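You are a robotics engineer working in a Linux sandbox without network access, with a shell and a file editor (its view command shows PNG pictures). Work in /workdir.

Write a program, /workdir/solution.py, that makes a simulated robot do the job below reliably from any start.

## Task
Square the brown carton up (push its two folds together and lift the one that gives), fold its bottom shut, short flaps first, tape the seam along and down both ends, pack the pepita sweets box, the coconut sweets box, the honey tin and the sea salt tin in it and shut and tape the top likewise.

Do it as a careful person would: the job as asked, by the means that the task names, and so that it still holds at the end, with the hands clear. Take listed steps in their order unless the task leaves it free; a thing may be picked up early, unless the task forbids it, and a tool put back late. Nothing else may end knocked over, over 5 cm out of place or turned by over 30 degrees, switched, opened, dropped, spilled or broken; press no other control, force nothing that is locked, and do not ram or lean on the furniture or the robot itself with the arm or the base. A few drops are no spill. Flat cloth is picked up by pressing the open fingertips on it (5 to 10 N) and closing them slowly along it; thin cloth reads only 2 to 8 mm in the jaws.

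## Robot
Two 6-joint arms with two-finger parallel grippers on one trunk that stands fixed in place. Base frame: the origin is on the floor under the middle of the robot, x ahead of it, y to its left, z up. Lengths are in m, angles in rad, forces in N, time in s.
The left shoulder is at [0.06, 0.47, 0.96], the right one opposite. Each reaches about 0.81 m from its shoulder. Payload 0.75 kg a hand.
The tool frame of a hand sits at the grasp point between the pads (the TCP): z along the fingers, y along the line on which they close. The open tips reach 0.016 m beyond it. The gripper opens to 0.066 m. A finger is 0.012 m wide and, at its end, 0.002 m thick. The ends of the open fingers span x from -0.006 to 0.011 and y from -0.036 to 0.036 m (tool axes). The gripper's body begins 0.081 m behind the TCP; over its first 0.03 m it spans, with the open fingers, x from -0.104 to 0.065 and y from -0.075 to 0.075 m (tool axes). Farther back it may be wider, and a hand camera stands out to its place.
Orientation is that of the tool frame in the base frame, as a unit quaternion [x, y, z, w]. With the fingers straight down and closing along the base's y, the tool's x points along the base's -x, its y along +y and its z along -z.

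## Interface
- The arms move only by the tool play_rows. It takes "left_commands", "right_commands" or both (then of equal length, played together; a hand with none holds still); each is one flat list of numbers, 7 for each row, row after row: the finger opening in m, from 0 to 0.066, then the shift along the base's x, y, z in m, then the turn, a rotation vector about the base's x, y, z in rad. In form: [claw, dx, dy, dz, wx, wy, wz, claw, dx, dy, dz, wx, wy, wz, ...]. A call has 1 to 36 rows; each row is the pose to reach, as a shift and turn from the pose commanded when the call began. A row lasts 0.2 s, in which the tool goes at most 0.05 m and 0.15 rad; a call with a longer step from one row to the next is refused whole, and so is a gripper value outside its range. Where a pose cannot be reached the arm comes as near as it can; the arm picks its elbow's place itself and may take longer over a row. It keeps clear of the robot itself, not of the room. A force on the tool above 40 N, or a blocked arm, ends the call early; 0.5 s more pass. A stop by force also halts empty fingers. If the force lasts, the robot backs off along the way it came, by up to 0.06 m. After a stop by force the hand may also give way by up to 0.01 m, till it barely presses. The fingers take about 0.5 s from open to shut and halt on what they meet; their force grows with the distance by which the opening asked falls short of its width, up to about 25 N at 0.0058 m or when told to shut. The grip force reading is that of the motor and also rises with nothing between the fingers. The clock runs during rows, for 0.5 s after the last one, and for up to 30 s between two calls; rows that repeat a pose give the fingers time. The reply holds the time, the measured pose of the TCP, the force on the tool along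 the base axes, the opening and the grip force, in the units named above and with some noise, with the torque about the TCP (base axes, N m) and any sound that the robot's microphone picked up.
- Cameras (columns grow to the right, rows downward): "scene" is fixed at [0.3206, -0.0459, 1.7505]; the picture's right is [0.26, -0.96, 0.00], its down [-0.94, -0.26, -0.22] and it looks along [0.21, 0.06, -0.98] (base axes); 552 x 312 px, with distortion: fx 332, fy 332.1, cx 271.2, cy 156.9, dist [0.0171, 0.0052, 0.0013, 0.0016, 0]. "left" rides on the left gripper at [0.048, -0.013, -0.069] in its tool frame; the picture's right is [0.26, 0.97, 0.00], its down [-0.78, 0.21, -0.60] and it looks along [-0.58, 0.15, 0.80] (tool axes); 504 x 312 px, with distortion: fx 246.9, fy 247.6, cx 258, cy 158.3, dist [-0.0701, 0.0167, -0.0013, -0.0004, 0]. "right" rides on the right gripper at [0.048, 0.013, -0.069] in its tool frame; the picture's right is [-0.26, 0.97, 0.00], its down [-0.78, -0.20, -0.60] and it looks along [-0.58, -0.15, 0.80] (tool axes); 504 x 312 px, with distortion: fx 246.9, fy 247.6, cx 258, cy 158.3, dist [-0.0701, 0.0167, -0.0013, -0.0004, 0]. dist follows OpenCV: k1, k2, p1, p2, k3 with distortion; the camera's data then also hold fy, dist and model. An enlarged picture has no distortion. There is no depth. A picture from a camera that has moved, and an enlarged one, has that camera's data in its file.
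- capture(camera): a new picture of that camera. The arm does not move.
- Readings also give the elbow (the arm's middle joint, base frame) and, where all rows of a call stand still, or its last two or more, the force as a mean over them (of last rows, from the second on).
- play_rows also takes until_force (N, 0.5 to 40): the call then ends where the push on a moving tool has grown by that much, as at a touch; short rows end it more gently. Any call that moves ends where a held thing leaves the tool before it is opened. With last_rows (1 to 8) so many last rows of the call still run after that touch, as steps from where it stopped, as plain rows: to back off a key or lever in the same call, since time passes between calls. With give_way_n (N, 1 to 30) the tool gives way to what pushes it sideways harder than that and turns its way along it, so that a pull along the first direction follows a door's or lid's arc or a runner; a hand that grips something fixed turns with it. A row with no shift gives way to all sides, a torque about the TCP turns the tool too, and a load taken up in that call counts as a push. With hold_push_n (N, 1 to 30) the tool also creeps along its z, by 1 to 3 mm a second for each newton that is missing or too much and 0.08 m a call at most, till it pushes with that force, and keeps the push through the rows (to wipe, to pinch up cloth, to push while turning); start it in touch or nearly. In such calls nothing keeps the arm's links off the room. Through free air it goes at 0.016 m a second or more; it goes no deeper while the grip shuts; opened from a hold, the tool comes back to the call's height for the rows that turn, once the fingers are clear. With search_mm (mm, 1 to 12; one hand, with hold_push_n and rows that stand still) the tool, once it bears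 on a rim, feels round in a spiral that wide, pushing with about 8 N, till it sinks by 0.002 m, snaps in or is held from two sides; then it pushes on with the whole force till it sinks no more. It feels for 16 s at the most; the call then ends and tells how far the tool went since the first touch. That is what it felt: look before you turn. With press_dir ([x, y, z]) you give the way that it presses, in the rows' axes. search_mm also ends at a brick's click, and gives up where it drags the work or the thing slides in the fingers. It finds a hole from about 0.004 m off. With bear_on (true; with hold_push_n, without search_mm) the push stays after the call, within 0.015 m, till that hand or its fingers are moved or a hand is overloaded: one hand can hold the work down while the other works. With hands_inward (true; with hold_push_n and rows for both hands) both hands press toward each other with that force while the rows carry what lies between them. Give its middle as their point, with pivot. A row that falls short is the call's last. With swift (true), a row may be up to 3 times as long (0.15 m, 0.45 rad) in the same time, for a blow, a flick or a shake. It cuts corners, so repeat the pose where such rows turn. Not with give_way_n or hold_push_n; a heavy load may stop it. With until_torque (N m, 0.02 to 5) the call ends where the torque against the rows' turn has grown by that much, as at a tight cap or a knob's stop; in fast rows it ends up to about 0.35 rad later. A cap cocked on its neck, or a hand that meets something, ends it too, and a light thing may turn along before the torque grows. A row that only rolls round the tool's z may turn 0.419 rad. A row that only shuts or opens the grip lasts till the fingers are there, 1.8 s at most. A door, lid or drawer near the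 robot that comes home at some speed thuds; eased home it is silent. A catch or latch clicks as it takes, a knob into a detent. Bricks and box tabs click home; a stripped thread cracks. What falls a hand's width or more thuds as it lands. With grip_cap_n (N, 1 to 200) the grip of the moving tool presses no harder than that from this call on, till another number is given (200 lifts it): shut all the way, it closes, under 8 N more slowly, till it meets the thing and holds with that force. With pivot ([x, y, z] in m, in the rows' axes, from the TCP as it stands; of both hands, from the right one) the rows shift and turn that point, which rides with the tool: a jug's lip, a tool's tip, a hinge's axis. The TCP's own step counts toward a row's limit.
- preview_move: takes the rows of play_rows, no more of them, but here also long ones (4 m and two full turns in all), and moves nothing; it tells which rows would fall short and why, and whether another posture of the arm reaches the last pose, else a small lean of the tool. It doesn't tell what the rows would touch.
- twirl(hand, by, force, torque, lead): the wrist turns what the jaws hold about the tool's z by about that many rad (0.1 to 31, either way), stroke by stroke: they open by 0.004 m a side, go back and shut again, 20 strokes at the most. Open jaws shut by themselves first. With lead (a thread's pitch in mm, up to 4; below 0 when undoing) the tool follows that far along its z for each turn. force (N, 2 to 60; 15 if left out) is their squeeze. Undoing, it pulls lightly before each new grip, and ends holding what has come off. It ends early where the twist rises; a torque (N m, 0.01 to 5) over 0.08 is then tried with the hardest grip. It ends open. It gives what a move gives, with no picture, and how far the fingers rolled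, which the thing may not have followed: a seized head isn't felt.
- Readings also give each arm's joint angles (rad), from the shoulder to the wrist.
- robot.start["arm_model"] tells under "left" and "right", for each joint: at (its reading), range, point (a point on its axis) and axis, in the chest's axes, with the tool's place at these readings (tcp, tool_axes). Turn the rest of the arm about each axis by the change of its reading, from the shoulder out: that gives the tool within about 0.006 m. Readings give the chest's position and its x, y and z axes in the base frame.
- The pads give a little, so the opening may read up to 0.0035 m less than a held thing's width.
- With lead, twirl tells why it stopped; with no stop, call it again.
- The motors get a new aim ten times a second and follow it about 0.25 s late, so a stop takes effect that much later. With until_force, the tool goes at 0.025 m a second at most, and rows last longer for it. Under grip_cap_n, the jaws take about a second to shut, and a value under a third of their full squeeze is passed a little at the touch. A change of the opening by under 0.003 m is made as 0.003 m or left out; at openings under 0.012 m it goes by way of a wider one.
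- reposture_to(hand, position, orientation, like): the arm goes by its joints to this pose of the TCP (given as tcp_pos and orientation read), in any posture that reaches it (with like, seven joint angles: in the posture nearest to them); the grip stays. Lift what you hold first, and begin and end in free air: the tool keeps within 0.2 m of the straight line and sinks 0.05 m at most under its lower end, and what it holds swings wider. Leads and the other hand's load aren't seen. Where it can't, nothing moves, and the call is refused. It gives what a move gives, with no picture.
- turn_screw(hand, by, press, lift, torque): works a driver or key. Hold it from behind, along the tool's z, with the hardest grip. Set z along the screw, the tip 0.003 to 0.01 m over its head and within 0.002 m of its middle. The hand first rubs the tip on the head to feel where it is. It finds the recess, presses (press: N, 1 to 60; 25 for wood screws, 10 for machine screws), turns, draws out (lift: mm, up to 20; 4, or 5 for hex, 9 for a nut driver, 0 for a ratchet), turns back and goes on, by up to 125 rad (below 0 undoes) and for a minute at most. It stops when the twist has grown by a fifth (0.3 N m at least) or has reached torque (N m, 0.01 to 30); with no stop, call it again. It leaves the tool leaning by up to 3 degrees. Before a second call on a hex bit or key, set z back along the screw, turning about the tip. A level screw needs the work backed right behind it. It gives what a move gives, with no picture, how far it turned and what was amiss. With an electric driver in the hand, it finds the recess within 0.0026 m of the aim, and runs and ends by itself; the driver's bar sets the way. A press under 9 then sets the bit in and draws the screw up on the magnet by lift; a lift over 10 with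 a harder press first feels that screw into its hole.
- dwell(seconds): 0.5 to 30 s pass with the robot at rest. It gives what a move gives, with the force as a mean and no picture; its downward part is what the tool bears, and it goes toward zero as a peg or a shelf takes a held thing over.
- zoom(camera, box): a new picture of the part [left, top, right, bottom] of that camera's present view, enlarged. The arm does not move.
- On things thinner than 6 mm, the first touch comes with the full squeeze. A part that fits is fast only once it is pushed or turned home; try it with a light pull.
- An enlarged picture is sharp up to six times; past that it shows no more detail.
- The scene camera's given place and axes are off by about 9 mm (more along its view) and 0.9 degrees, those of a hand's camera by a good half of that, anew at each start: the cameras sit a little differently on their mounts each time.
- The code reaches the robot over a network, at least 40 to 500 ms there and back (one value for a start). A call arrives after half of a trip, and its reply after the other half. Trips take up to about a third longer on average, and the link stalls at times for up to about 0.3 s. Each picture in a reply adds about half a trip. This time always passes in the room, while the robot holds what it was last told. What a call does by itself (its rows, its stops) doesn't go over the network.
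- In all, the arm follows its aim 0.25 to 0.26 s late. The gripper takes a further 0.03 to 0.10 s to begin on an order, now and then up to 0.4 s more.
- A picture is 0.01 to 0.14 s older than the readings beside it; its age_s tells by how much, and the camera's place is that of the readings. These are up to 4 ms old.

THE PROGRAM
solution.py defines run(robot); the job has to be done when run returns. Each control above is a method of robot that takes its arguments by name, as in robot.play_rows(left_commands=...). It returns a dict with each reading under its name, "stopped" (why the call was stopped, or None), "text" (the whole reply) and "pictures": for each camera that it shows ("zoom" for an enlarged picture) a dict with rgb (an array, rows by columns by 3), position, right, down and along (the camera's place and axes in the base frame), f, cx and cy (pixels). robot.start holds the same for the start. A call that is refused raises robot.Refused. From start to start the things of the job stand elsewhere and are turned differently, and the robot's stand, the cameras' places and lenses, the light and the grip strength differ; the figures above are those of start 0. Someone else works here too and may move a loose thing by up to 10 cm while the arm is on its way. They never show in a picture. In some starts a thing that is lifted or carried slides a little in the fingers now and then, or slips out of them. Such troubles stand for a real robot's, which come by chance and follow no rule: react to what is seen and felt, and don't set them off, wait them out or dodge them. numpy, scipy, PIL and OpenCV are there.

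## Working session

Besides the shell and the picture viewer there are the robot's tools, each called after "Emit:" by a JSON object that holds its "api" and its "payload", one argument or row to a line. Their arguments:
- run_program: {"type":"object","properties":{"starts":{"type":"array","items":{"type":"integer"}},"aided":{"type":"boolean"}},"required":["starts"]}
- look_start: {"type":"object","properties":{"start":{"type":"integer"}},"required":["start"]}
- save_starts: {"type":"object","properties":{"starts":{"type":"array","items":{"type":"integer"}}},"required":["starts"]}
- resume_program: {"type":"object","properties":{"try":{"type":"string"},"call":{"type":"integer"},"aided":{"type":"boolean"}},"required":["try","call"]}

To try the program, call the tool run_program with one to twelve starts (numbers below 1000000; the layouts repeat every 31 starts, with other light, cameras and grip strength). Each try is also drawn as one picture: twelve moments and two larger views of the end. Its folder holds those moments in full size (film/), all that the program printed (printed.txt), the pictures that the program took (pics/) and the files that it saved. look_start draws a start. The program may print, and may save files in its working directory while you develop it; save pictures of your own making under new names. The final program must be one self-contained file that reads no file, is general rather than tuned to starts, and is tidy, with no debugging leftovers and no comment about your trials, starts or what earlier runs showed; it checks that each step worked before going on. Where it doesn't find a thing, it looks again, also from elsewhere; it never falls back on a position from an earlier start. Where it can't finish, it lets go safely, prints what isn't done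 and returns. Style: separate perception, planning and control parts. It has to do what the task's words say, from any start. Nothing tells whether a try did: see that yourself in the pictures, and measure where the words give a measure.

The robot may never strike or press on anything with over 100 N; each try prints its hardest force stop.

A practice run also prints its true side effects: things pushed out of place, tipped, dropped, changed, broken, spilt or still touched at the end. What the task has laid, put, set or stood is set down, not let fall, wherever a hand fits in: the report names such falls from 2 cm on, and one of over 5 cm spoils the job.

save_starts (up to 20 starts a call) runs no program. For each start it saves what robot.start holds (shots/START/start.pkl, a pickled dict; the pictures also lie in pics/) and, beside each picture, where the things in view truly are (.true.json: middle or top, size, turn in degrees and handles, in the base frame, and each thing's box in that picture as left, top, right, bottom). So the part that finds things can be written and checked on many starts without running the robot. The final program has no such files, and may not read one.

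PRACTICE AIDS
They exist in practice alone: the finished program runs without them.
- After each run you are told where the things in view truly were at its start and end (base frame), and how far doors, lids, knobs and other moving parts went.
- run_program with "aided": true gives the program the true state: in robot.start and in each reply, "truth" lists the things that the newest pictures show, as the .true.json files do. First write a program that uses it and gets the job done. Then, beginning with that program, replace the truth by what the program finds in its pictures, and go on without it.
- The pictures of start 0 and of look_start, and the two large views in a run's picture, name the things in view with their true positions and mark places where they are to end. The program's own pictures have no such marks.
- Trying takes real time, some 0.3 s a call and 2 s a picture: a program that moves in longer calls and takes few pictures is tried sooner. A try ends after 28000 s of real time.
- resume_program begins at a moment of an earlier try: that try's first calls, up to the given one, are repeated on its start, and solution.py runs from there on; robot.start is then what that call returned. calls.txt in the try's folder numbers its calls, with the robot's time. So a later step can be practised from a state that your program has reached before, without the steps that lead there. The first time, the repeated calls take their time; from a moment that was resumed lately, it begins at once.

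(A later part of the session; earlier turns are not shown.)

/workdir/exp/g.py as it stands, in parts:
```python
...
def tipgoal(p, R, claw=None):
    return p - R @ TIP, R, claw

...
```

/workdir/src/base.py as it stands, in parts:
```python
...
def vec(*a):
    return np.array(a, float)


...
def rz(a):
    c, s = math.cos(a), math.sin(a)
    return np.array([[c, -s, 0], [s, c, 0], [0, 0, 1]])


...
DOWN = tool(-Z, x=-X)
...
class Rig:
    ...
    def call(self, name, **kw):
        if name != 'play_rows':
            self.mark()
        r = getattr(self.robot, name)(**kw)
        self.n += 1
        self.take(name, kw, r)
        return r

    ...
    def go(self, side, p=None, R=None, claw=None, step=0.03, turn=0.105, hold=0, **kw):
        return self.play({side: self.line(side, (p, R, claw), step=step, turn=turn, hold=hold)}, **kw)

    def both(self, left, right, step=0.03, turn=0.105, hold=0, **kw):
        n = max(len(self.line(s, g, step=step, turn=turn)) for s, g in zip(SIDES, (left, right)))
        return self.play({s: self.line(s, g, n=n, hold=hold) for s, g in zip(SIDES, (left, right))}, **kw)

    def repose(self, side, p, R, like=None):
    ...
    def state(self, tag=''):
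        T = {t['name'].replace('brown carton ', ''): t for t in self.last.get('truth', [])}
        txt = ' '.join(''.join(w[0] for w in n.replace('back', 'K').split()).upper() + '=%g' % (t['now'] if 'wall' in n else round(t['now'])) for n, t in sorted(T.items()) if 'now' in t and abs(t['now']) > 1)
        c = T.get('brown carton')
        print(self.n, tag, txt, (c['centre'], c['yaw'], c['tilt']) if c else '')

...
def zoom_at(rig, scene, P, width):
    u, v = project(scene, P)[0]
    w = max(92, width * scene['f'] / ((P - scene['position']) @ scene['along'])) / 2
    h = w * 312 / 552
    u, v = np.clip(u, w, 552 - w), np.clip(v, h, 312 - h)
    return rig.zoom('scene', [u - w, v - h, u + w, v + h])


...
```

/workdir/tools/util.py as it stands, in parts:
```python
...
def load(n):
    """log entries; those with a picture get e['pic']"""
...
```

```bash
cd /workdir; ls; wc -l src/*.py exp/*.py tools/*
```

```text
__pycache__
exp
pics
runs
shots
solution.py
src
start0
tools
  338 src/base.py
   20 exp/e1.py
   22 exp/e10.py
   18 exp/e11.py
   28 exp/e12.py
    8 exp/e13.py
   19 exp/e2.py
   22 exp/e3.py
   31 exp/e4.py
   15 exp/e5.py
   26 exp/e6.py
   25 exp/e7.py
   30 exp/e8.py
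   20 exp/e9.py
   66 exp/g.py
   51 tools/dry
    3 tools/last
   15 tools/mk
   15 tools/mont.py
   41 tools/util.py
  813 total
```

```bash
cd /workdir; cat src/base.py; cat exp/g.py
```

```text
import math
import pickle
import numpy as np
import cv2
from scipy.spatial.transform import Rotation as Rot
np.set_printoptions(precision=4, suppress=True, linewidth=200)

OPEN = 0.066
SIDES = ('left', 'right')
SIGN = {'left': -1.0, 'right': 1.0}
SHOULDER = {'left': np.array([0.06, 0.47, 0.96]), 'right': np.array([0.06, -0.47, 0.96])}
Q_LO = np.array([-3.054, -1.815, 0.035, -3.054, -1.833, -3.054])
Q_HI = np.array([3.054, 1.222, 3.107, 3.054, 2.199, 3.054])
X, Y, Z = np.eye(3)


def vec(*a):
    return np.array(a, float)


def unit(v):
    return np.asarray(v, float) / np.linalg.norm(v)


def rotv(w):
    return Rot.from_rotvec(w).as_matrix()


def logr(R):
    return Rot.from_matrix(R).as_rotvec()


def rx(a):
    c, s = math.cos(a), math.sin(a)
    return np.array([[1, 0, 0], [0, c, -s], [0, s, c]])


def ry(a):
    c, s = math.cos(a), math.sin(a)
    return np.array([[c, 0, s], [0, 1, 0], [-s, 0, c]])


def rz(a):
    c, s = math.cos(a), math.sin(a)
    return np.array([[c, -s, 0], [s, c, 0], [0, 0, 1]])


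def tool(z, x=None, y=None):
    z = unit(z)
    if x is not None:
        y = unit(np.cross(z, x))
    else:
        y = unit(y - z * (z @ y))
    return np.column_stack([np.cross(y, z), y, z])


DOWN = tool(-Z, x=-X)


def fk(side, q):
    s = SIGN[side]
    R = rz(s * q[0]) @ ry(q[1])
    elbow = SHOULDER[side] + R @ vec(0.0595, 0, 0.3)
    R = R @ ry(q[2])
    wrist = elbow + R[:, 2] * 0.3
    R = R @ rz(s * q[3]) @ ry(q[4]) @ rz(s * q[5])
    return wrist + R[:, 2] * 0.1998, R, elbow, wrist


def ik(side, p, R):
    s = SIGN[side]
    w = p - R[:, 2] * 0.1998 - SHOULDER[side]
    yaw = math.atan2(w[1], w[0])
    r, d = math.hypot(w[0], w[1]), np.linalg.norm(w)
    a, off = math.hypot(0.0595, 0.3), math.atan2(0.0595, 0.3)
    c = (d * d - a * a - 0.09) / (0.6 * a)
    if abs(c) > 1:
        return []
    bend = math.acos(c)
    q1 = math.atan2(r, w[2]) - math.atan2(0.3 * math.sin(bend), a + 0.3 * c) - off
    q2 = bend + off
    M = (rz(yaw) @ ry(q1 + q2)).T @ R
    out = []
    for k in (1, -1):
        q4 = k * math.acos(np.clip(M[2, 2], -1, 1))
        q3 = math.atan2(k * M[1, 2], k * M[0, 2])
        q5 = math.atan2(k * M[2, 1], -k * M[2, 0])
        out.append(vec(s * yaw, q1, q2, s * q3, q4, s * q5))
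    return out


def chain(side, q):
    s = SIGN[side]
    R0 = rz(s * q[0]); R2 = R0 @ ry(q[1] + q[2]); R3 = R2 @ rz(s * q[3])
    p, R, e, w = fk(side, q)
    return np.array([SHOULDER[side]] * 2 + [e, w, w, w]), np.array([s * Z, R0[:, 1], R0[:, 1], s * R2[:, 2], R3[:, 1], s * R[:, 2]]), p, R


SAG = vec(14, 2.6, 2.85, 12.4, 7.3, 10) * 1e-3
DRAG = vec(5, 10.3, 7, 3.2, 2.5, 5) * 1e-3


def sag(side, q, load=None):
    P, A, p, R = chain(side, q)
    ms = [(0.8, P[1] * 0.3 + P[2] * 0.7, 2), (0.75, P[2] * 0.4 + P[3] * 0.6, 3), (0.8, p + R @ vec(-0.018, 0, -0.105), 6)]
    if load:
        ms.append((load[0], p + R @ load[1], 6))
    t = np.zeros(6)
    for m, c, k in ms:
        t[:k] += (np.cross(c - P[:k], -Z * 9.81 * m) * A[:k]).sum(1)
    return t * SAG


class Arm:
    def __init__(self, side):
        self.side = side
        self.h = np.zeros(6)
        self.bias = np.zeros(6)
        self.load = None

    def read(self, r):
        s = self.side
        self.p = np.array(r[s + '_tcp_pos'])
        self.R = Rot.from_quat(r[s + '_orientation']).as_matrix()
        self.f = np.array(r[s + '_wrist_force'])
        self.tq = np.array(r[s + '_ft_torque'])
        self.w = r[s + '_grip_width']
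        self.gf = r[s + '_grip_force']
        self.q = np.delete(np.array(r[s + '_joint angles']), 2)

    def sync(self):
        self.cp, self.cR = self.p.copy(), self.R.copy()
        self.gp, self.gR, self.gq = self.p.copy(), self.R.copy(), self.q.copy()

    def solve(self, p, R):
        qs = ik(self.side, p, R)
        if not qs:
            raise ValueError('%s out of reach %s' % (self.side, p))
        q = min(qs, key=lambda v: np.abs(v - self.gq).sum())
        if (q < Q_LO + 0.02).any() or (q > Q_HI - 0.02).any() or np.abs(q - self.gq).max() > 1.2:
            raise ValueError('%s joint limit %s from %s' % (self.side, q, self.gq))
        return q

    def aim(self, p, R):
        q = self.solve(p, R)
        self.h = np.clip(self.h + (q - self.gq) / 0.003, -1, 1)
        self.bias = self.bias * math.exp(-np.abs(q - self.gq).max() / 0.15)
        self.gp, self.gR, self.gq = p, R, q
        return fk(self.side, q - sag(self.side, q, self.load) + DRAG * self.h + self.bias)[:2]

    STATE = ('claw', 'cp', 'cR', 'gp', 'gR', 'gq', 'h', 'bias', 'load')


class Rig:
    def __init__(self, robot):
        self.robot = robot
        self.log = []
        self.arm = {s: Arm(s) for s in SIDES}
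        self.L, self.R = self.arm['left'], self.arm['right']
        self.truth = {}
        self.n = RESUME['n'] if RESUME else 0
        self.mem = {}
        self.take('start', {}, robot.start)
        if 'left_tcp_pos' not in robot.start:
            self.call('dwell', seconds=0.5)
        for a in self.arm.values():
            a.sync()
            a.claw = min(OPEN, a.w) if a.gf < 2 else 0.0
        if RESUME:
            self.mem, self.truth = RESUME['mem'], {**RESUME['alltruth'], **self.truth}
            for s, a in self.arm.items():
                a.__dict__.update(zip(Arm.STATE, RESUME['cmd'][s]))
        else:
            self.mem['sc'] = {k: v for k, v in robot.start['pictures']['scene'].items() if k != 'rgb'}

    def take(self, name, kw, r):
        if 'left_tcp_pos' in r:
            for a in self.arm.values():
                a.read(r)
        for t in r.get('truth', []):
            self.truth[t['name'].replace('brown carton ', '')] = t
        e = {k: v for k, v in r.items() if k != 'pictures'}
        e['cams'] = {c: {k: v for k, v in p.items() if k != 'rgb'} for c, p in r['pictures'].items()}
        e['name'], e['kw'], e['n'] = name, kw, self.n
        self.log.append(e)
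        self.last = r

    def call(self, name, **kw):
        if name != 'play_rows':
            self.mark()
        r = getattr(self.robot, name)(**kw)
        self.n += 1
        self.take(name, kw, r)
        return r

    def mark(self):
        if hasattr(self.L, 'claw'):
            self.log[-1].update(pickle.loads(pickle.dumps(dict(mem=self.mem, alltruth=self.truth, cmd={s: tuple(getattr(a, k) for k in Arm.STATE) for s, a in self.arm.items()}))))

    def save(self):
        self.mark()
        pickle.dump(self.log, open('log.pkl', 'wb'))

    def play(self, paths, **kw):
        n = max(len(p) for p in paths.values())
        paths = {s: list(p) + [p[-1]] * (n - len(p)) for s, p in paths.items()}
        for i in range(0, n, 36):
            self.mark()
            args = {}
            for s, path in paths.items():
                a = self.arm[s]
                rows = []
                for claw, p, R in path[i:i + 36]:
                    p, R = a.aim(p, R)
                    rows += [float(claw)] + list(map(float, p - a.cp)) + list(map(float, logr(R @ a.cR.T)))
                args[s + '_commands'] = rows
                a.claw, a.cp, a.cR = claw, p, R
            r = self.call('play_rows', **args, **kw)
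            if r['stopped']:
                for s in paths:
                    self.arm[s].sync()
                print(self.n, 'STOP', r['stopped'])
                return False
        return True

    def line(self, side, *goals, step=0.03, turn=0.105, hold=0, n=None):
        a = self.arm[side]
        c0, p0, R0 = a.claw, a.gp, a.gR
        out = []
        for g in goals:
            p1, R1, c1 = (list(g) + [None, None])[:3]
            p1 = p0 if p1 is None else np.array(p1, float)
            R1 = R0 if R1 is None else R1
            c1 = c0 if c1 is None else c1
            w = logr(R1 @ R0.T)
            k = n or max(1, math.ceil(np.linalg.norm(p1 - p0) / step), math.ceil(np.linalg.norm(w) / turn))
            out += [(c1, p0 + (p1 - p0) * i / k, rotv(w * i / k) @ R0) for i in range(1, k + 1)]
            c0, p0, R0 = c1, p1, R1
        return out + [out[-1]] * hold

    def go(self, side, p=None, R=None, claw=None, step=0.03, turn=0.105, hold=0, **kw):
        return self.play({side: self.line(side, (p, R, claw), step=step, turn=turn, hold=hold)}, **kw)

    def both(self, left, right, step=0.03, turn=0.105, hold=0, **kw):
        n = max(len(self.line(s, g, step=step, turn=turn)) for s, g in zip(SIDES, (left, right)))
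        return self.play({s: self.line(s, g, n=n, hold=hold) for s, g in zip(SIDES, (left, right))}, **kw)

    def repose(self, side, p, R, like=None):
        a = self.arm[side]
        like = a.q if like is None else like
        q = min([v for v in ik(side, p, R) if (v > Q_LO).all() and (v < Q_HI).all()], key=lambda v: np.abs(v - like).sum())
        h = np.sign(q - a.q)
        cp, cR = fk(side, q - sag(side, q, a.load) + DRAG * h)[:2]
        r = self.call('reposture_to', hand=side, position=[float(v) for v in cp], orientation=[float(v) for v in Rot.from_matrix(cR).as_quat()], like=[float(v) for v in np.insert(q, 2, 0)])
        a.cp, a.cR, a.gp, a.gR, a.gq, a.h, a.bias = cp, cR, np.array(p, float), R, q, h, np.zeros(6)
        if r['stopped']:
            print('STOP', r['stopped']); a.sync()

    def settle(self, *sides, rounds=2, tol=0.0015):
        for _ in range(rounds):
            paths = {}
            for s in sides:
                a = self.arm[s]
                if np.linalg.norm(a.gp - a.p) > tol:
                    e = a.gq - a.solve(a.p, a.R)
                    a.bias = a.bias + np.clip(e, -0.03, 0.03) * 0.8
                    a.h = np.clip(a.h + e / 0.004, -1, 1)
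                    paths[s] = [(a.claw, a.gp, a.gR)]
            if not paths:
                return
            self.play(paths)

    def touch(self, side, d, force=4.0, step=0.003, most=0.04):
        a = self.arm[side]
        f0 = a.f.copy()
        for i in range(int(most / step)):
            self.go(side, a.gp + d * step)
            if (f0 - a.f) @ d > force:
                return a.p.copy()
        print('no touch')
        return a.p.copy()

    def state(self, tag=''):
        T = {t['name'].replace('brown carton ', ''): t for t in self.last.get('truth', [])}
        txt = ' '.join(''.join(w[0] for w in n.replace('back', 'K').split()).upper() + '=%g' % (t['now'] if 'wall' in n else round(t['now'])) for n, t in sorted(T.items()) if 'now' in t and abs(t['now']) > 1)
        c = T.get('brown carton')
        print(self.n, tag, txt, (c['centre'], c['yaw'], c['tilt']) if c else '')

    def snap(self, cam):
        return self.call('capture', camera=cam)['pictures'][cam]

    def zoom(self, cam, box):
        return self.call('zoom', camera=cam, box=[int(round(b)) for b in box])['pictures']['zoom']

    def show(self, tag='', sides=SIDES):
        for s in sides:
            a = self.arm[s]
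            print(self.n, tag, s[0], 'p', a.p, 'err mm', np.round((a.p - a.gp) * 1000, 1), 'deg', np.round(np.degrees(logr(a.R @ a.gR.T)), 1), 'F', a.f, 'w', a.w, a.gf, 'q', np.round(a.q, 2))


def project(pic, P):
    P = np.atleast_2d(P) - pic['position']
    x, y, z = P @ pic['right'], P @ pic['down'], P @ pic['along']
    x, y = x / z, y / z
    if pic.get('dist') is not None:
        k1, k2, p1, p2, k3 = pic['dist']
        r2 = x * x + y * y
        g = 1 + k1 * r2 + k2 * r2 ** 2 + k3 * r2 ** 3
        x, y = x * g + 2 * p1 * x * y + p2 * (r2 + 2 * x * x), y * g + p1 * (r2 + 2 * y * y) + 2 * p2 * x * y
    return np.column_stack([pic['f'] * x + pic['cx'], pic.get('fy', pic['f']) * y + pic['cy']])


def zoom_at(rig, scene, P, width):
    u, v = project(scene, P)[0]
    w = max(92, width * scene['f'] / ((P - scene['position']) @ scene['along'])) / 2
    h = w * 312 / 552
    u, v = np.clip(u, w, 552 - w), np.clip(v, h, 312 - h)
    return rig.zoom('scene', [u - w, v - h, u + w, v + h])


CAM_P = {'left': vec(0.048, -0.013, -0.069), 'right': vec(0.048, 0.013, -0.069)}
CAM_A = {'left': unit([-0.58, 0.15, 0.80]), 'right': unit([-0.58, -0.15, 0.80])}


def run(robot):
    rig = Rig(robot)
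    try:
        main(rig)
    finally:
        rig.save()


def hand_zoom(rig, side, P, half=45):
    pic = rig.snap(side)
    u, v = project(pic, P)[0]
    h = half * 312 / 504
    u, v = np.clip(u, half, 504 - half), np.clip(v, h, 312 - h)
    return rig.zoom(side, [u - half, v - h, u + half, v + h])

ROLLER = vec(0.1415, -0.0505, 0.0)

def gunframe(rig):
    t = rig.truth['red tape gun']
    return np.array(t['centre']), rz(math.radians(t['yaw'])), np.array(t['handles'][0])

def frame(rig):
    t = rig.truth['brown carton']
    c = np.array(t['centre']); c[2] = 0.73
    return c, rz(math.radians(t['yaw'] + 90))

def gs(rig, tag=''):
    t = rig.truth['red tape gun']; a = rig.R
    v = a.R.T @ (np.array(t['centre']) - t['handles'][0])
    print(rig.n, tag, t['centre'], t['tilt'], 'pitch %.0f roll %.0f' % (math.degrees(math.atan2(-v[0], v[2])), math.degrees(math.asin(v[1] / np.linalg.norm(v))) - 11), np.round((a.p - a.gp) * 1000), a.f, a.tq, a.w)

def gun_hand(rig, roller, G):
    """tool pose for a roller position and gun orientation"""
    p, R = rig.mem['grip']
    return roller + G @ (p - ROLLER), G @ R

def gun_R(T, pitch):
    x = -T * math.cos(pitch) - Z * math.sin(pitch); z = np.cross(Z, T)
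    return np.column_stack([x, np.cross(z, x), z])

def gun_path(rig, *goals, step=0.02, turn=0.09):
    p, R = rig.mem['grip']
    G0 = rig.R.gR @ R.T; r0 = rig.R.gp - G0 @ (p - ROLLER)
    out = []
    for r1, G1 in goals:
        G1 = G0 if G1 is None else G1
        w = logr(G1 @ G0.T)
        k = max(1, math.ceil(np.linalg.norm(r1 - r0) / step), math.ceil(np.linalg.norm(w) / turn))
        out += [(0.0,) + gun_hand(rig, r0 + (r1 - r0) * i / k, rotv(w * i / k) @ G0) for i in range(1, k + 1)]
        r0, G0 = r1, G1
    return out

def gun_go(rig, r, G=None, **kw):
    return rig.play({'right': gun_path(rig, (r, G), **kw)})

TIP = vec(0.002, 0, 0.016)

def tipgoal(p, R, claw=None):
    return p - R @ TIP, R, claw

def aimed(az, pitch, roll=0.0):
    """tool pointing to azimuth, pitched down, rolled about its axis (degrees); roll 0 = tool x down"""
    return rz(math.radians(az)) @ ry(math.radians(pitch - 90)) @ DOWN @ rz(math.radians(roll))

def centre(rig):
    T = {t['name'].replace('brown carton ', ''): t for t in rig.last['truth']}
    f, b = np.array(T['brown carton']['centre']), np.array(T['back wall']['centre'])
    return (f + b) / 2, rz(math.radians(T['brown carton']['yaw'] + 90))

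def branch(side, poses, now):
    best = []
    for q0 in ik(side, *poses[0][:2]):
        q, ok = q0, True
        for g in poses:
            qs = ik(side, *g[:2])
            if not qs: raise ValueError('out of reach %s' % g[0])
            n = min(qs, key=lambda v: abs(v - q).sum())
            ok &= bool((n > Q_LO + 0.03).all() and (n < Q_HI - 0.03).all() and abs(n - q).max() < 1.5); q = n
        if ok: best.append(q0)
    return min(best, key=lambda v: abs(v - now).sum())
```

```bash
cd /workdir; sed -n '/^def main/,$p' runs/030_start3/solution.py; cat tools/mk tools/last tools/dry; python3 - <<'E'
import pickle
L=pickle.load(open('runs/030_start3/log.pkl','rb'))
e=[x for x in L if x['n']==117][0]
for t in e['truth']: print(t)
print({k:v for k,v in e.items() if 'tcp' in k or 'joint' in k})
E
```

```text
def main(rig):
    sc = rig.mem['sc']
    c, C = centre(rig)
    rig.both((rig.L.gp + vec(0, 0.18, 0.06), aimed(-85, 30)), (rig.R.gp + vec(0, -0.02, 0.08),))
    def hand(c, C, up=0.0, claw=0.0):
        return tipgoal(c + C @ vec(-0.073, 0, 0.1 + up), C @ rz(-math.pi / 2) @ DOWN, claw)
    p, R, _ = hand(c, C, 0.06)
    c1, C1 = vec(0.45, -0.07, c[2]), rz(math.pi / 2)
    rig.repose('right', p, R, branch('right', [hand(c, C), hand(c, rz(0.9)), hand(c1, C1)], rig.R.q))
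    rig.go('right', *hand(c, C, 0, 0.03), step=0.015); rig.go('right', claw=0.0, hold=2)
    rig.go('right', *hand(c1, C1, 0.004)); rig.go('right', *hand(c1, C1)); rig.go('right', claw=0.03, hold=2); rig.go('right', rig.R.gp + Z * 0.05)
    rig.go('right', rig.R.gp - Y * 0.08)
    zoom_at(rig, sc, c1, 0.6); rig.state()
    c, C = centre(rig); C = C @ rz(-math.pi / 2)
    rig.mem['c'] = c, C
    def flaps(a, r=0.06):
        t = math.radians(a)
        y, z = 0.072 - r * math.sin(t) + 0.003 * math.cos(t), 0.0505 + r * math.cos(t) + 0.003 * math.sin(t)
        return tipgoal(c + C @ vec(0, y, z), C @ aimed(-90, np.clip(a, 8, 55)), 0.055), tipgoal(c + C @ vec(0, -y, z), C @ aimed(90, np.clip(a, 8, 55)), 0.055)
    l, r = flaps(-30)
    rig.both((l[0] + Z * 0.06,) + l[1:], (r[0] + Z * 0.06,) + r[1:])
    rig.both(l, r)
    for a in (0, 10, 20, 30, 40):
        rig.both(*flaps(a), step=0.008); print(a, rig.L.f, rig.R.f, end=''); rig.state()
        if rig.L.f[1] > 13: break
    rig.call('dwell', seconds=3); rig.state()
    zoom_at(rig, sc, c, 0.45)
#!/usr/bin/env python3
"""mk exp.py [lib.py ...] [run:call]  -> solution.py"""
import sys, glob, pickle, base64, zlib, py_compile, os
os.chdir('/workdir')
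files = [a for a in sys.argv[1:] if a.endswith('.py')]
res = [a for a in sys.argv[1:] if ':' in a]
head = 'RESUME = None\n'
if res:
    run, n = res[0].split(':')
    d = glob.glob('runs/%03d_*' % int(run))[0]
    e = [e for e in pickle.load(open(d + '/log.pkl', 'rb')) if e['n'] == int(n)][0]
    blob = base64.b64encode(zlib.compress(pickle.dumps({k: e[k] for k in ('mem', 'alltruth', 'cmd', 'n')})))
    head = 'import pickle, base64, zlib\nRESUME = pickle.loads(zlib.decompress(base64.b64decode(%r)))\n' % blob
open('solution.py', 'w').write(head + ''.join(open(f).read() for f in ['src/base.py'] + files[1:] + files[:1]))
py_compile.compile('solution.py', doraise=True)
#!/bin/bash
# last [cols scale [from]]: montage of newest run's pictures
cd /workdir; d=$(ls -d runs/* | tail -1); tools/mont.py /tmp/a.png ${1:-3} ${2:-1} $(ls $d/pics/*.png | grep -v 000_ | tail -n ${3:-12}); echo $d; date
#!/usr/bin/env python3
"""dry START | dry run:call  -- run solution.py on a kinematic mock (catches reach/python errors)"""
import sys, pickle, runpy, os, io, contextlib
exec(open('/workdir/tools/util.py').read())
a = sys.argv[1]
class Mock:
    class Refused(Exception): pass
    def __init__(s):
        if ':' in a:
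            run_, n = map(int, a.split(':'))
            log = load(run_); e = [e for e in log if e['n'] == n][0]
            st = int(rundir(run_).split('start')[-1])
            s.r = dict(e['rd']); s.r['truth'] = list(e['alltruth'].values()) if 'alltruth' in e else []
        else:
            st = int(a)
        s0 = pickle.load(open('/workdir/shots/%d/start.pkl' % (st if os.path.exists('/workdir/shots/%d' % st) else 0), 'rb'))
        if ':' not in a:
            s.r = dict(s0); s.r['truth'] = json.load(open('/workdir/shots/%d/pics/000_scene.true.json' % st))['things']
        s.pics = s0['pictures']; s.r['pictures'] = s.pics; s.r['stopped'] = None
        s.start = dict(s.r); s.t = 0; s.n = 0
        s.c = {k: (np.array(s.r[k + '_tcp_pos']), Rot.from_quat(s.r[k + '_orientation']).as_matrix()) for k in SIDES}
        if ':' in a and 'cmd' in e: s.c = {k: e['cmd'][k][1:3] for k in SIDES}
    def put(s, k, p, R, like=None):
        q0 = np.delete(s.r[k + '_joint angles'] if like is None else like, 2)
        qs = ik(k, p, R)
        if not qs: print('MOCK unreachable command', k, p, file=sys.stderr); return
        q = min(qs, key=lambda v: abs(v - q0).sum()); q = q + sag(k, q)
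        p2, R2 = fk(k, q)[:2]
        s.r[k + '_tcp_pos'], s.r[k + '_orientation'], s.r[k + '_joint angles'] = p2, Rot.from_matrix(R2).as_quat(), np.insert(q, 2, 0)
    def out(s, **p):
        s.n += 1
        return {**s.r, 'pictures': p}
    def play_rows(s, **kw):
        for k in SIDES:
            if k + '_commands' in kw:
                rows = np.reshape(kw[k + '_commands'], (-1, 7)); p0, R0 = s.c[k]; prev = np.zeros(7); m = 3 if kw.get('swift') else 1
                for r in rows:
                    if np.linalg.norm((r - prev)[1:4]) > 0.05 * m or np.linalg.norm(logr(rotv(r[4:]) @ rotv(prev[4:]).T)) > 0.15 * m: print('MOCK long row in call', s.n + 1, k, r - prev, file=sys.stderr)
                    prev = r; s.c[k] = p0 + r[1:4], rotv(r[4:]) @ R0; s.put(k, *s.c[k]); s.r[k + '_grip_width'] = r[0]
        s.t += 0.5 + 0.2 * len(rows)
        return s.out()
    def reposture_to(s, hand, position, orientation, like=None):
        s.c[hand] = np.array(position), Rot.from_quat(orientation).as_matrix(); s.put(hand, *s.c[hand], like); s.t += 2; return s.out()
    def dwell(s, seconds): s.t += seconds; return s.out()
    def capture(s, camera): s.t += 1; return s.out(**{camera: s.pics[camera]})
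    def zoom(s, camera, box): s.t += 1; return s.out(zoom=s.pics[camera])
os.makedirs('/tmp/dry', exist_ok=True); os.chdir('/tmp/dry')
m = Mock()
with contextlib.redirect_stdout(sys.stdout if len(sys.argv) > 2 else io.StringIO()):
    runpy.run_path('/workdir/solution.py')['run'](m)
print('dry ok: %d calls, %.0f s' % (m.n, m.t))
{'name': 'brown carton', 'centre': [0.436, -0.151, 0.851], 'size': [0.2, 0.101, 0.004], 'yaw': 1.0, 'tilt': 90, 'foot_top_z': [0.801, 0.902]}
{'name': 'pepita sweets box', 'centre': [0.519, 0.236, 0.753], 'size': [0.085, 0.048, 0.03], 'yaw': 77.0, 'tilt': 0, 'foot_top_z': [0.738, 0.768]}
{'name': 'brown carton inside', 'top': [0.434, -0.079, 0.896], 'size': [0.188, 0.128], 'yaw': 1.0}
{'name': 'coconut sweets box', 'centre': [0.63, 0.325, 0.758], 'size': [0.075, 0.05, 0.04], 'yaw': 85.0, 'tilt': 0, 'foot_top_z': [0.738, 0.778]}
{'name': 'honey tin', 'centre': [0.614, 0.221, 0.759], 'size': [0.054, 0.054, 0.042], 'yaw': 81.0, 'tilt': 0, 'foot_top_z': [0.738, 0.78]}
{'name': 'sea salt tin', 'centre': [0.535, 0.339, 0.759], 'size': [0.054, 0.054, 0.042], 'yaw': 81.0, 'tilt': 0, 'foot_top_z': [0.738, 0.78]}
{'name': 'brown carton front bottom flap', 'centre': [0.436, -0.151, 0.938], 'handles': [[0.404, -0.151, 0.965]], 'moves': 'turns', 'axis': [-1.0, -0.02, 0.0], 'pivot': [0.436, -0.151, 0.902], 'now': 0.8, 'shut_open': [90.0, 0.0]}
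{'name': 'brown carton right bottom flap', 'centre': [0.511, -0.076, 0.918], 'handles': [[0.487, -0.098, 0.934]], 'moves': 'turns', 'axis': [-0.04, -1.0, 0.0], 'pivot': [0.54, -0.077, 0.898], 'now': 55.8, 'shut_open': [90.0, 0.0]}
{'name': 'brown carton back bottom flap', 'centre': [0.441, -0.007, 0.938], 'handles': [[0.473, -0.005, 0.965]], 'moves': 'turns', 'axis': [1.0, 0.02, 0.0], 'pivot': [0.441, -0.007, 0.902], 'now': -1.4, 'shut_open': [90.0, 0.0]}
{'name': 'brown carton left bottom flap', 'centre': [0.36, -0.082, 0.925], 'handles': [[0.378, -0.061, 0.946]], 'moves': 'turns', 'axis': [0.04, 1.0, 0.0], 'pivot': [0.336, -0.081, 0.898], 'now': 40.7, 'shut_open': [90.0, 0.0]}
{'name': 'brown carton right wall', 'centre': [0.54, -0.077, 0.851], 'moves': 'turns', 'axis': [0.0, 0.0, 1.0], 'pivot': [0.536, -0.147, 0.851], 'now': 86.6, 'shut_open': [90.0, 0.0]}
{'name': 'brown carton back wall', 'centre': [0.441, -0.007, 0.851], 'moves': 'turns', 'axis': [0.0, 0.0, 1.0], 'pivot': [0.541, -0.007, 0.851], 'now': 93.4, 'shut_open': [90.0, 0.0]}
{'name': 'brown carton left wall', 'centre': [0.336, -0.081, 0.851], 'moves': 'turns', 'axis': [0.0, 0.0, 1.0], 'pivot': [0.341, -0.011, 0.851], 'now': 86.6, 'shut_open': [90.0, 0.0]}
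{'name': 'brown carton front top flap', 'centre': [0.436, -0.151, 0.765], 'handles': [[0.436, -0.15, 0.738]], 'moves': 'turns', 'axis': [1.0, 0.02, 0.0], 'pivot': [0.436, -0.151, 0.801], 'now': 0.8, 'shut_open': [90.0, 0.0]}
{'name': 'brown carton right top flap', 'centre': [0.54, -0.077, 0.769], 'handles': [[0.54, -0.077, 0.742]], 'moves': 'turns', 'axis': [0.04, 1.0, 0.0], 'pivot': [0.54, -0.077, 0.805], 'now': -0.0, 'shut_open': [90.0, 0.0]}
{'name': 'brown carton left top flap', 'centre': [0.336, -0.081, 0.769], 'handles': [[0.336, -0.081, 0.742]], 'moves': 'turns', 'axis': [-0.04, -1.0, 0.0], 'pivot': [0.336, -0.081, 0.805], 'now': 0.0, 'shut_open': [90.0, 0.0]}
{}
```

```bash
cd /workdir; python3 - <<'E'
import json
for s in range(20):
    T={}
    for c in ('scene','left','right'):
        for t in json.load(open(f'shots/{s}/pics/000_{c}.true.json'))['things']: T[t['name']]=t
    def g(k):
        for n,t in T.items():
            if n==k or (k in n and 'carton' not in k): 
                p=t.get('centre') or t.get('top'); return '%6.3f %6.3f %4.0f'%(p[0],p[1],t.get('yaw',0))
        return ' '*18
    print('%2d'%s, g('brown carton'),'|',g('board'),'|',g('gun'),'|',g('leaflet'),'|',g('table'))
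print(list(T))
E
```

```text
 0  0.483 -0.135  -74 |  0.533  0.218   57 |                    |                    |                   
 1                    |                    |  0.562 -0.568   11 |                    |                   
 2  0.492 -0.148  -74 |  0.529  0.219   92 |                    |                    |                   
 3  0.478 -0.071  -83 |  0.574  0.278   81 |  0.572 -0.459    6 |                    |                   
 4  0.328 -0.237  -68 |  0.411  0.076 -168 |  0.340 -0.626    1 |                    |                   
 5  0.459 -0.212  -96 |  0.514  0.150 -167 |  0.492 -0.574   -2 |                    |                   
 6  0.440 -0.160  -90 |  0.526  0.178  -95 |                    |  0.770 -0.130  -90 |                   
 7  0.332 -0.118  -92 |  0.463  0.153   66 |                    |                    |                   
 8  0.440 -0.210  -90 |  0.450  0.139 -102 |  0.480 -0.590    0 |                    |                   
 9                    |                    |                    |                    |                   
10  0.468 -0.113  -84 |  0.520  0.242   90 |                    |                    |                   
11  0.390 -0.210  -90 |  0.431  0.124  141 |                    |  0.720 -0.180  -90 |                   
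12  0.480 -0.094  -69 |  0.551  0.253 -111 |                    |                    |                   
13  0.385 -0.165  -86 |  0.464  0.167 -168 |                    |                    |                   
14                    |                    |                    |                    |                   
15  0.390 -0.210  -90 |  0.430  0.118  -24 |                    |  0.720 -0.180  -90 |                   
16                    |  0.514  0.202   98 |  0.544 -0.504   -6 |                    |                   
17  0.518 -0.129  -97 |  0.505  0.172  -30 |                    |                    |                   
18  0.355 -0.240  -83 |  0.369  0.087  145 |                    |  0.708 -0.204  -82 |                   
19  0.359 -0.200  -72 |  0.428  0.066    6 |  0.400 -0.568    0 |                    |                   
['brown carton', 'pepita sweets box', 'brown carton inside', 'coconut sweets box', 'honey tin', 'sea salt tin', 'parts board', 'brown carton back wall', 'brown carton back top flap', 'brown carton back bottom flap', 'red tape gun', 'brown carton left top flap', 'brown carton left wall', 'brown carton front top flap', 'brown carton left bottom flap', 'brown carton front bottom flap']
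```

```bash
cd /workdir; cat > exp/e14.py <<'E'

def main(rig):
    sc = rig.mem['sc']
    rig.both((rig.L.gp + vec(0, 0.1, 0.03),), (rig.R.gp + vec(0, -0.02, 0.04),))
    h = np.array(rig.truth['left bottom flap']['pivot'])
    R = rz(math.pi / 2) @ DOWN
    def at(u, z, w=None):
        w = w or u + 0.003
        return tipgoal(h + vec(u - w / 2, 0, z), R, w)
    rig.repose('right', at(0.04, 0.09, 0.06)[0], R)
    for th in (120, 135, 150, 170):
        rig.go('right', *at(0.03, 0.06, 0.05))
        rig.go('right', *at(0.03, -0.004, 0.05), step=0.01)
        t = math.radians(th)
        z = max(-0.022, 0.032 * math.cos(t))
        u = z * math.tan(t) - 0.002 / math.cos(t)
        rig.go('right', *at(max(u, 0.02), z), step=0.005)
        rig.go('right', *at(u, z), step=0.005, hold=5)
        print(rig.R.f, rig.R.w, rig.R.gf); rig.state('held %d' % th)
        rig.go('right', *at(0.03, z, 0.05)); rig.go('right', *at(0.03, 0.05, 0.05)); rig.state('free')
    rig.call('dwell', seconds=10); rig.state()
    rig.go('right', rig.R.gp + vec(0, 0, 0.06)); rig.go('right', rig.R.gp + vec(0, -0.2, 0.0))
    zoom_at(rig, sc, h + X * 0.1, 0.45)
E
tools/mk exp/e14.py exp/g.py 30:117; sed -i "s/s.r = dict(e\['rd'\])/s.r = dict(e['rd'])/" tools/dry; tools/dry 30:117
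```

```text
dry ok: 30 calls, 47 s
```

Emit:
{"api": "resume_program", "payload": {
  "try": "030_start3",
  "call": 117,
  "aided": true
}}

```text
start 3: the program ran to its end; ended at 209 s after 30 calls; force stops 0; side effects: none; picture: runs/032_start3/film.png
truly, at the start (base frame, m): brown carton middle [0.478, -0.071, 0.732], turned -83.0 degrees; pepita sweets box middle [0.519, 0.236, 0.753], turned 77.0 degrees; brown carton inside top [0.434, -0.077, 0.803], turned -83.0 degrees; coconut sweets box middle [0.63, 0.325, 0.758], turned 85.0 degrees; honey tin middle [0.614, 0.221, 0.759], turned 81.0 degrees; sea salt tin middle [0.535, 0.339, 0.759], turned 81.0 degrees; brown carton front bottom flap middle [0.392, -0.082, 0.732], turned to 0.0 degrees (shut 90.0, open 0.0); brown carton back bottom flap middle [0.409, -0.221, 0.741], turned to 0.0 degrees (shut 90.0, open 0.0); brown carton left bottom flap middle [0.392, -0.052, 0.738], turned to 0.0 degrees (shut 90.0, open 0.0); brown carton back wall middle [0.495, -0.21, 0.741], turned to 178.0 degrees (shut 90.0, open 0.0); brown carton left wall middle [0.474, -0.041, 0.738], turned to 2.0 degrees (shut 90.0, open 0.0); brown carton left top flap middle [0.556, -0.031, 0.738], turned to 0.0 degrees (shut 90.0, open 0.0); brown carton front top flap middle [0.564, -0.061, 0.732], turned to 0.0 degrees (shut 90.0, open 0.0); brown carton back top flap middle [0.581, -0.2, 0.741], turned to 0.0 degrees (shut 90.0, open 0.0); parts board middle [0.574, 0.278, 0.734], turned 81.0 degrees; red tape gun middle [0.572, -0.459, 0.759], turned 6.0 degrees
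truly, at the end (base frame, m): brown carton middle [0.416, -0.151, 0.851], turned 3.0 degrees; pepita sweets box middle [0.519, 0.236, 0.753], turned 77.0 degrees; brown carton inside top [0.413, -0.08, 0.896], turned 3.0 degrees; coconut sweets box middle [0.63, 0.325, 0.758], turned 85.0 degrees; honey tin middle [0.614, 0.221, 0.759], turned 81.0 degrees; sea salt tin middle [0.535, 0.339, 0.759], turned 81.0 degrees; brown carton front bottom flap middle [0.416, -0.152, 0.938], turned to -0.4 degrees (shut 90.0, open 0.0); brown carton left bottom flap middle [0.346, -0.084, 0.915], turned to 62.2 degrees (shut 90.0, open 0.0); brown carton left wall middle [0.314, -0.084, 0.851], turned to 87.1 degrees (shut 90.0, open 0.0); brown carton right bottom flap middle [0.489, -0.075, 0.918], turned to 55.6 degrees (shut 90.0, open 0.0); brown carton back bottom flap middle [0.416, -0.007, 0.938], turned to -1.4 degrees (shut 90.0, open 0.0); brown carton front top flap middle [0.416, -0.151, 0.765], turned to 0.0 degrees (shut 90.0, open 0.0); brown carton right wall middle [0.518, -0.075, 0.851], turned to 87.1 degrees (shut 90.0, open 0.0); brown carton left top flap middle [0.314, -0.084, 0.769], turned to -0.1 degrees (shut 90.0, open 0.0); brown carton back wall middle [0.416, -0.008, 0.851], turned to 92.9 degrees (shut 90.0, open 0.0); parts board middle [0.574, 0.278, 0.734], turned 81.0 degrees
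truly, parts that move: brown carton front bottom flap turns from 90 (shut) to 0 (open) degrees: 0 at the start, -1.4 to 0.8 on the way, -0.4 at the end; brown carton back bottom flap turns from 90 (shut) to 0 (open) degrees: 0 at the start, -1.5 to 0 on the way, -1.4 at the end; brown carton left bottom flap turns from 90 (shut) to 0 (open) degrees: 0 at the start, 0 to 117.3 on the way, 62.2 at the end; brown carton back wall turns from 90 (shut) to 0 (open) degrees: 178 at the start, 91.9 to 178 on the way, 92.9 at the end; brown carton left wall turns from 90 (shut) to 0 (open) degrees: 2 at the start, 2 to 88.2 on the way, 87.1 at the end; brown carton left top flap turns from 90 (shut) to 0 (open) degrees: 0 at the start, -0.1 to 0 on the way, -0.1 at the end; brown carton front top flap turns from 90 (shut) to 0 (open) degrees: 0 at the start, -4.1 to 1.7 on the way, 0 at the end; brown carton back top flap turns from 90 (shut) to 0 (open) degrees: 0 at the start, 0 to 5.8 on the way, 1.2 at the end
[-4.  -3.9 15.5] 0.0348 0.6
123 held 120 KBF=-1 KTF=5 KW=92.1 FTF=-3 LBF=91 LW=87.9 RBF=56 RW=87.9 ([0.432, -0.146, 0.851], 1.0, 90)
125 free KBF=-1 KW=92.8 LBF=52 LW=87.2 RBF=56 RW=87.2 ([0.423, -0.153, 0.851], 1.0, 90)
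[-6.1 -1.5 25.7] 0.0289 3.7
129 held 135 KBF=-1 KTF=6 KW=91.9 FTF=-4 LBF=93 LW=88.2 RBF=56 RW=88.1 ([0.429, -0.146, 0.851], 1.0, 90)
131 free KBF=-1 KW=92.8 FTF=1 LBF=61 LW=87.2 RBF=56 RW=87.2 ([0.43, -0.152, 0.851], 2.0, 90)
[-1.2 -0.3 17.8] 0.0189 3.2
135 held 150 KBF=-1 KTF=5 KW=92.7 FTF=-4 LBF=92 LW=87.3 RBF=56 RW=87.3 ([0.432, -0.145, 0.851], 2.0, 90)
137 free KBF=-1 KW=92.5 FTF=1 LBF=62 LW=87.5 RBF=56 RW=87.5 ([0.44, -0.15, 0.851], 2.0, 90)
[ 1.4  0.3 14.4] 0.0097 0.2
141 held 170 KBF=-1 KTF=2 KW=92.5 LBF=98 LW=87.5 RBF=56 RW=87.5 ([0.437, -0.148, 0.855], 2.0, 90)
143 free KBF=-1 KTF=1 KW=92.9 LBF=62 LW=87.1 RBF=56 RW=87.1 ([0.416, -0.151, 0.851], 3.0, 90)
144  KBF=-1 KTF=1 KW=92.9 LBF=62 LW=87.1 RBF=56 RW=87.1 ([0.416, -0.151, 0.851], 3.0, 90)
```

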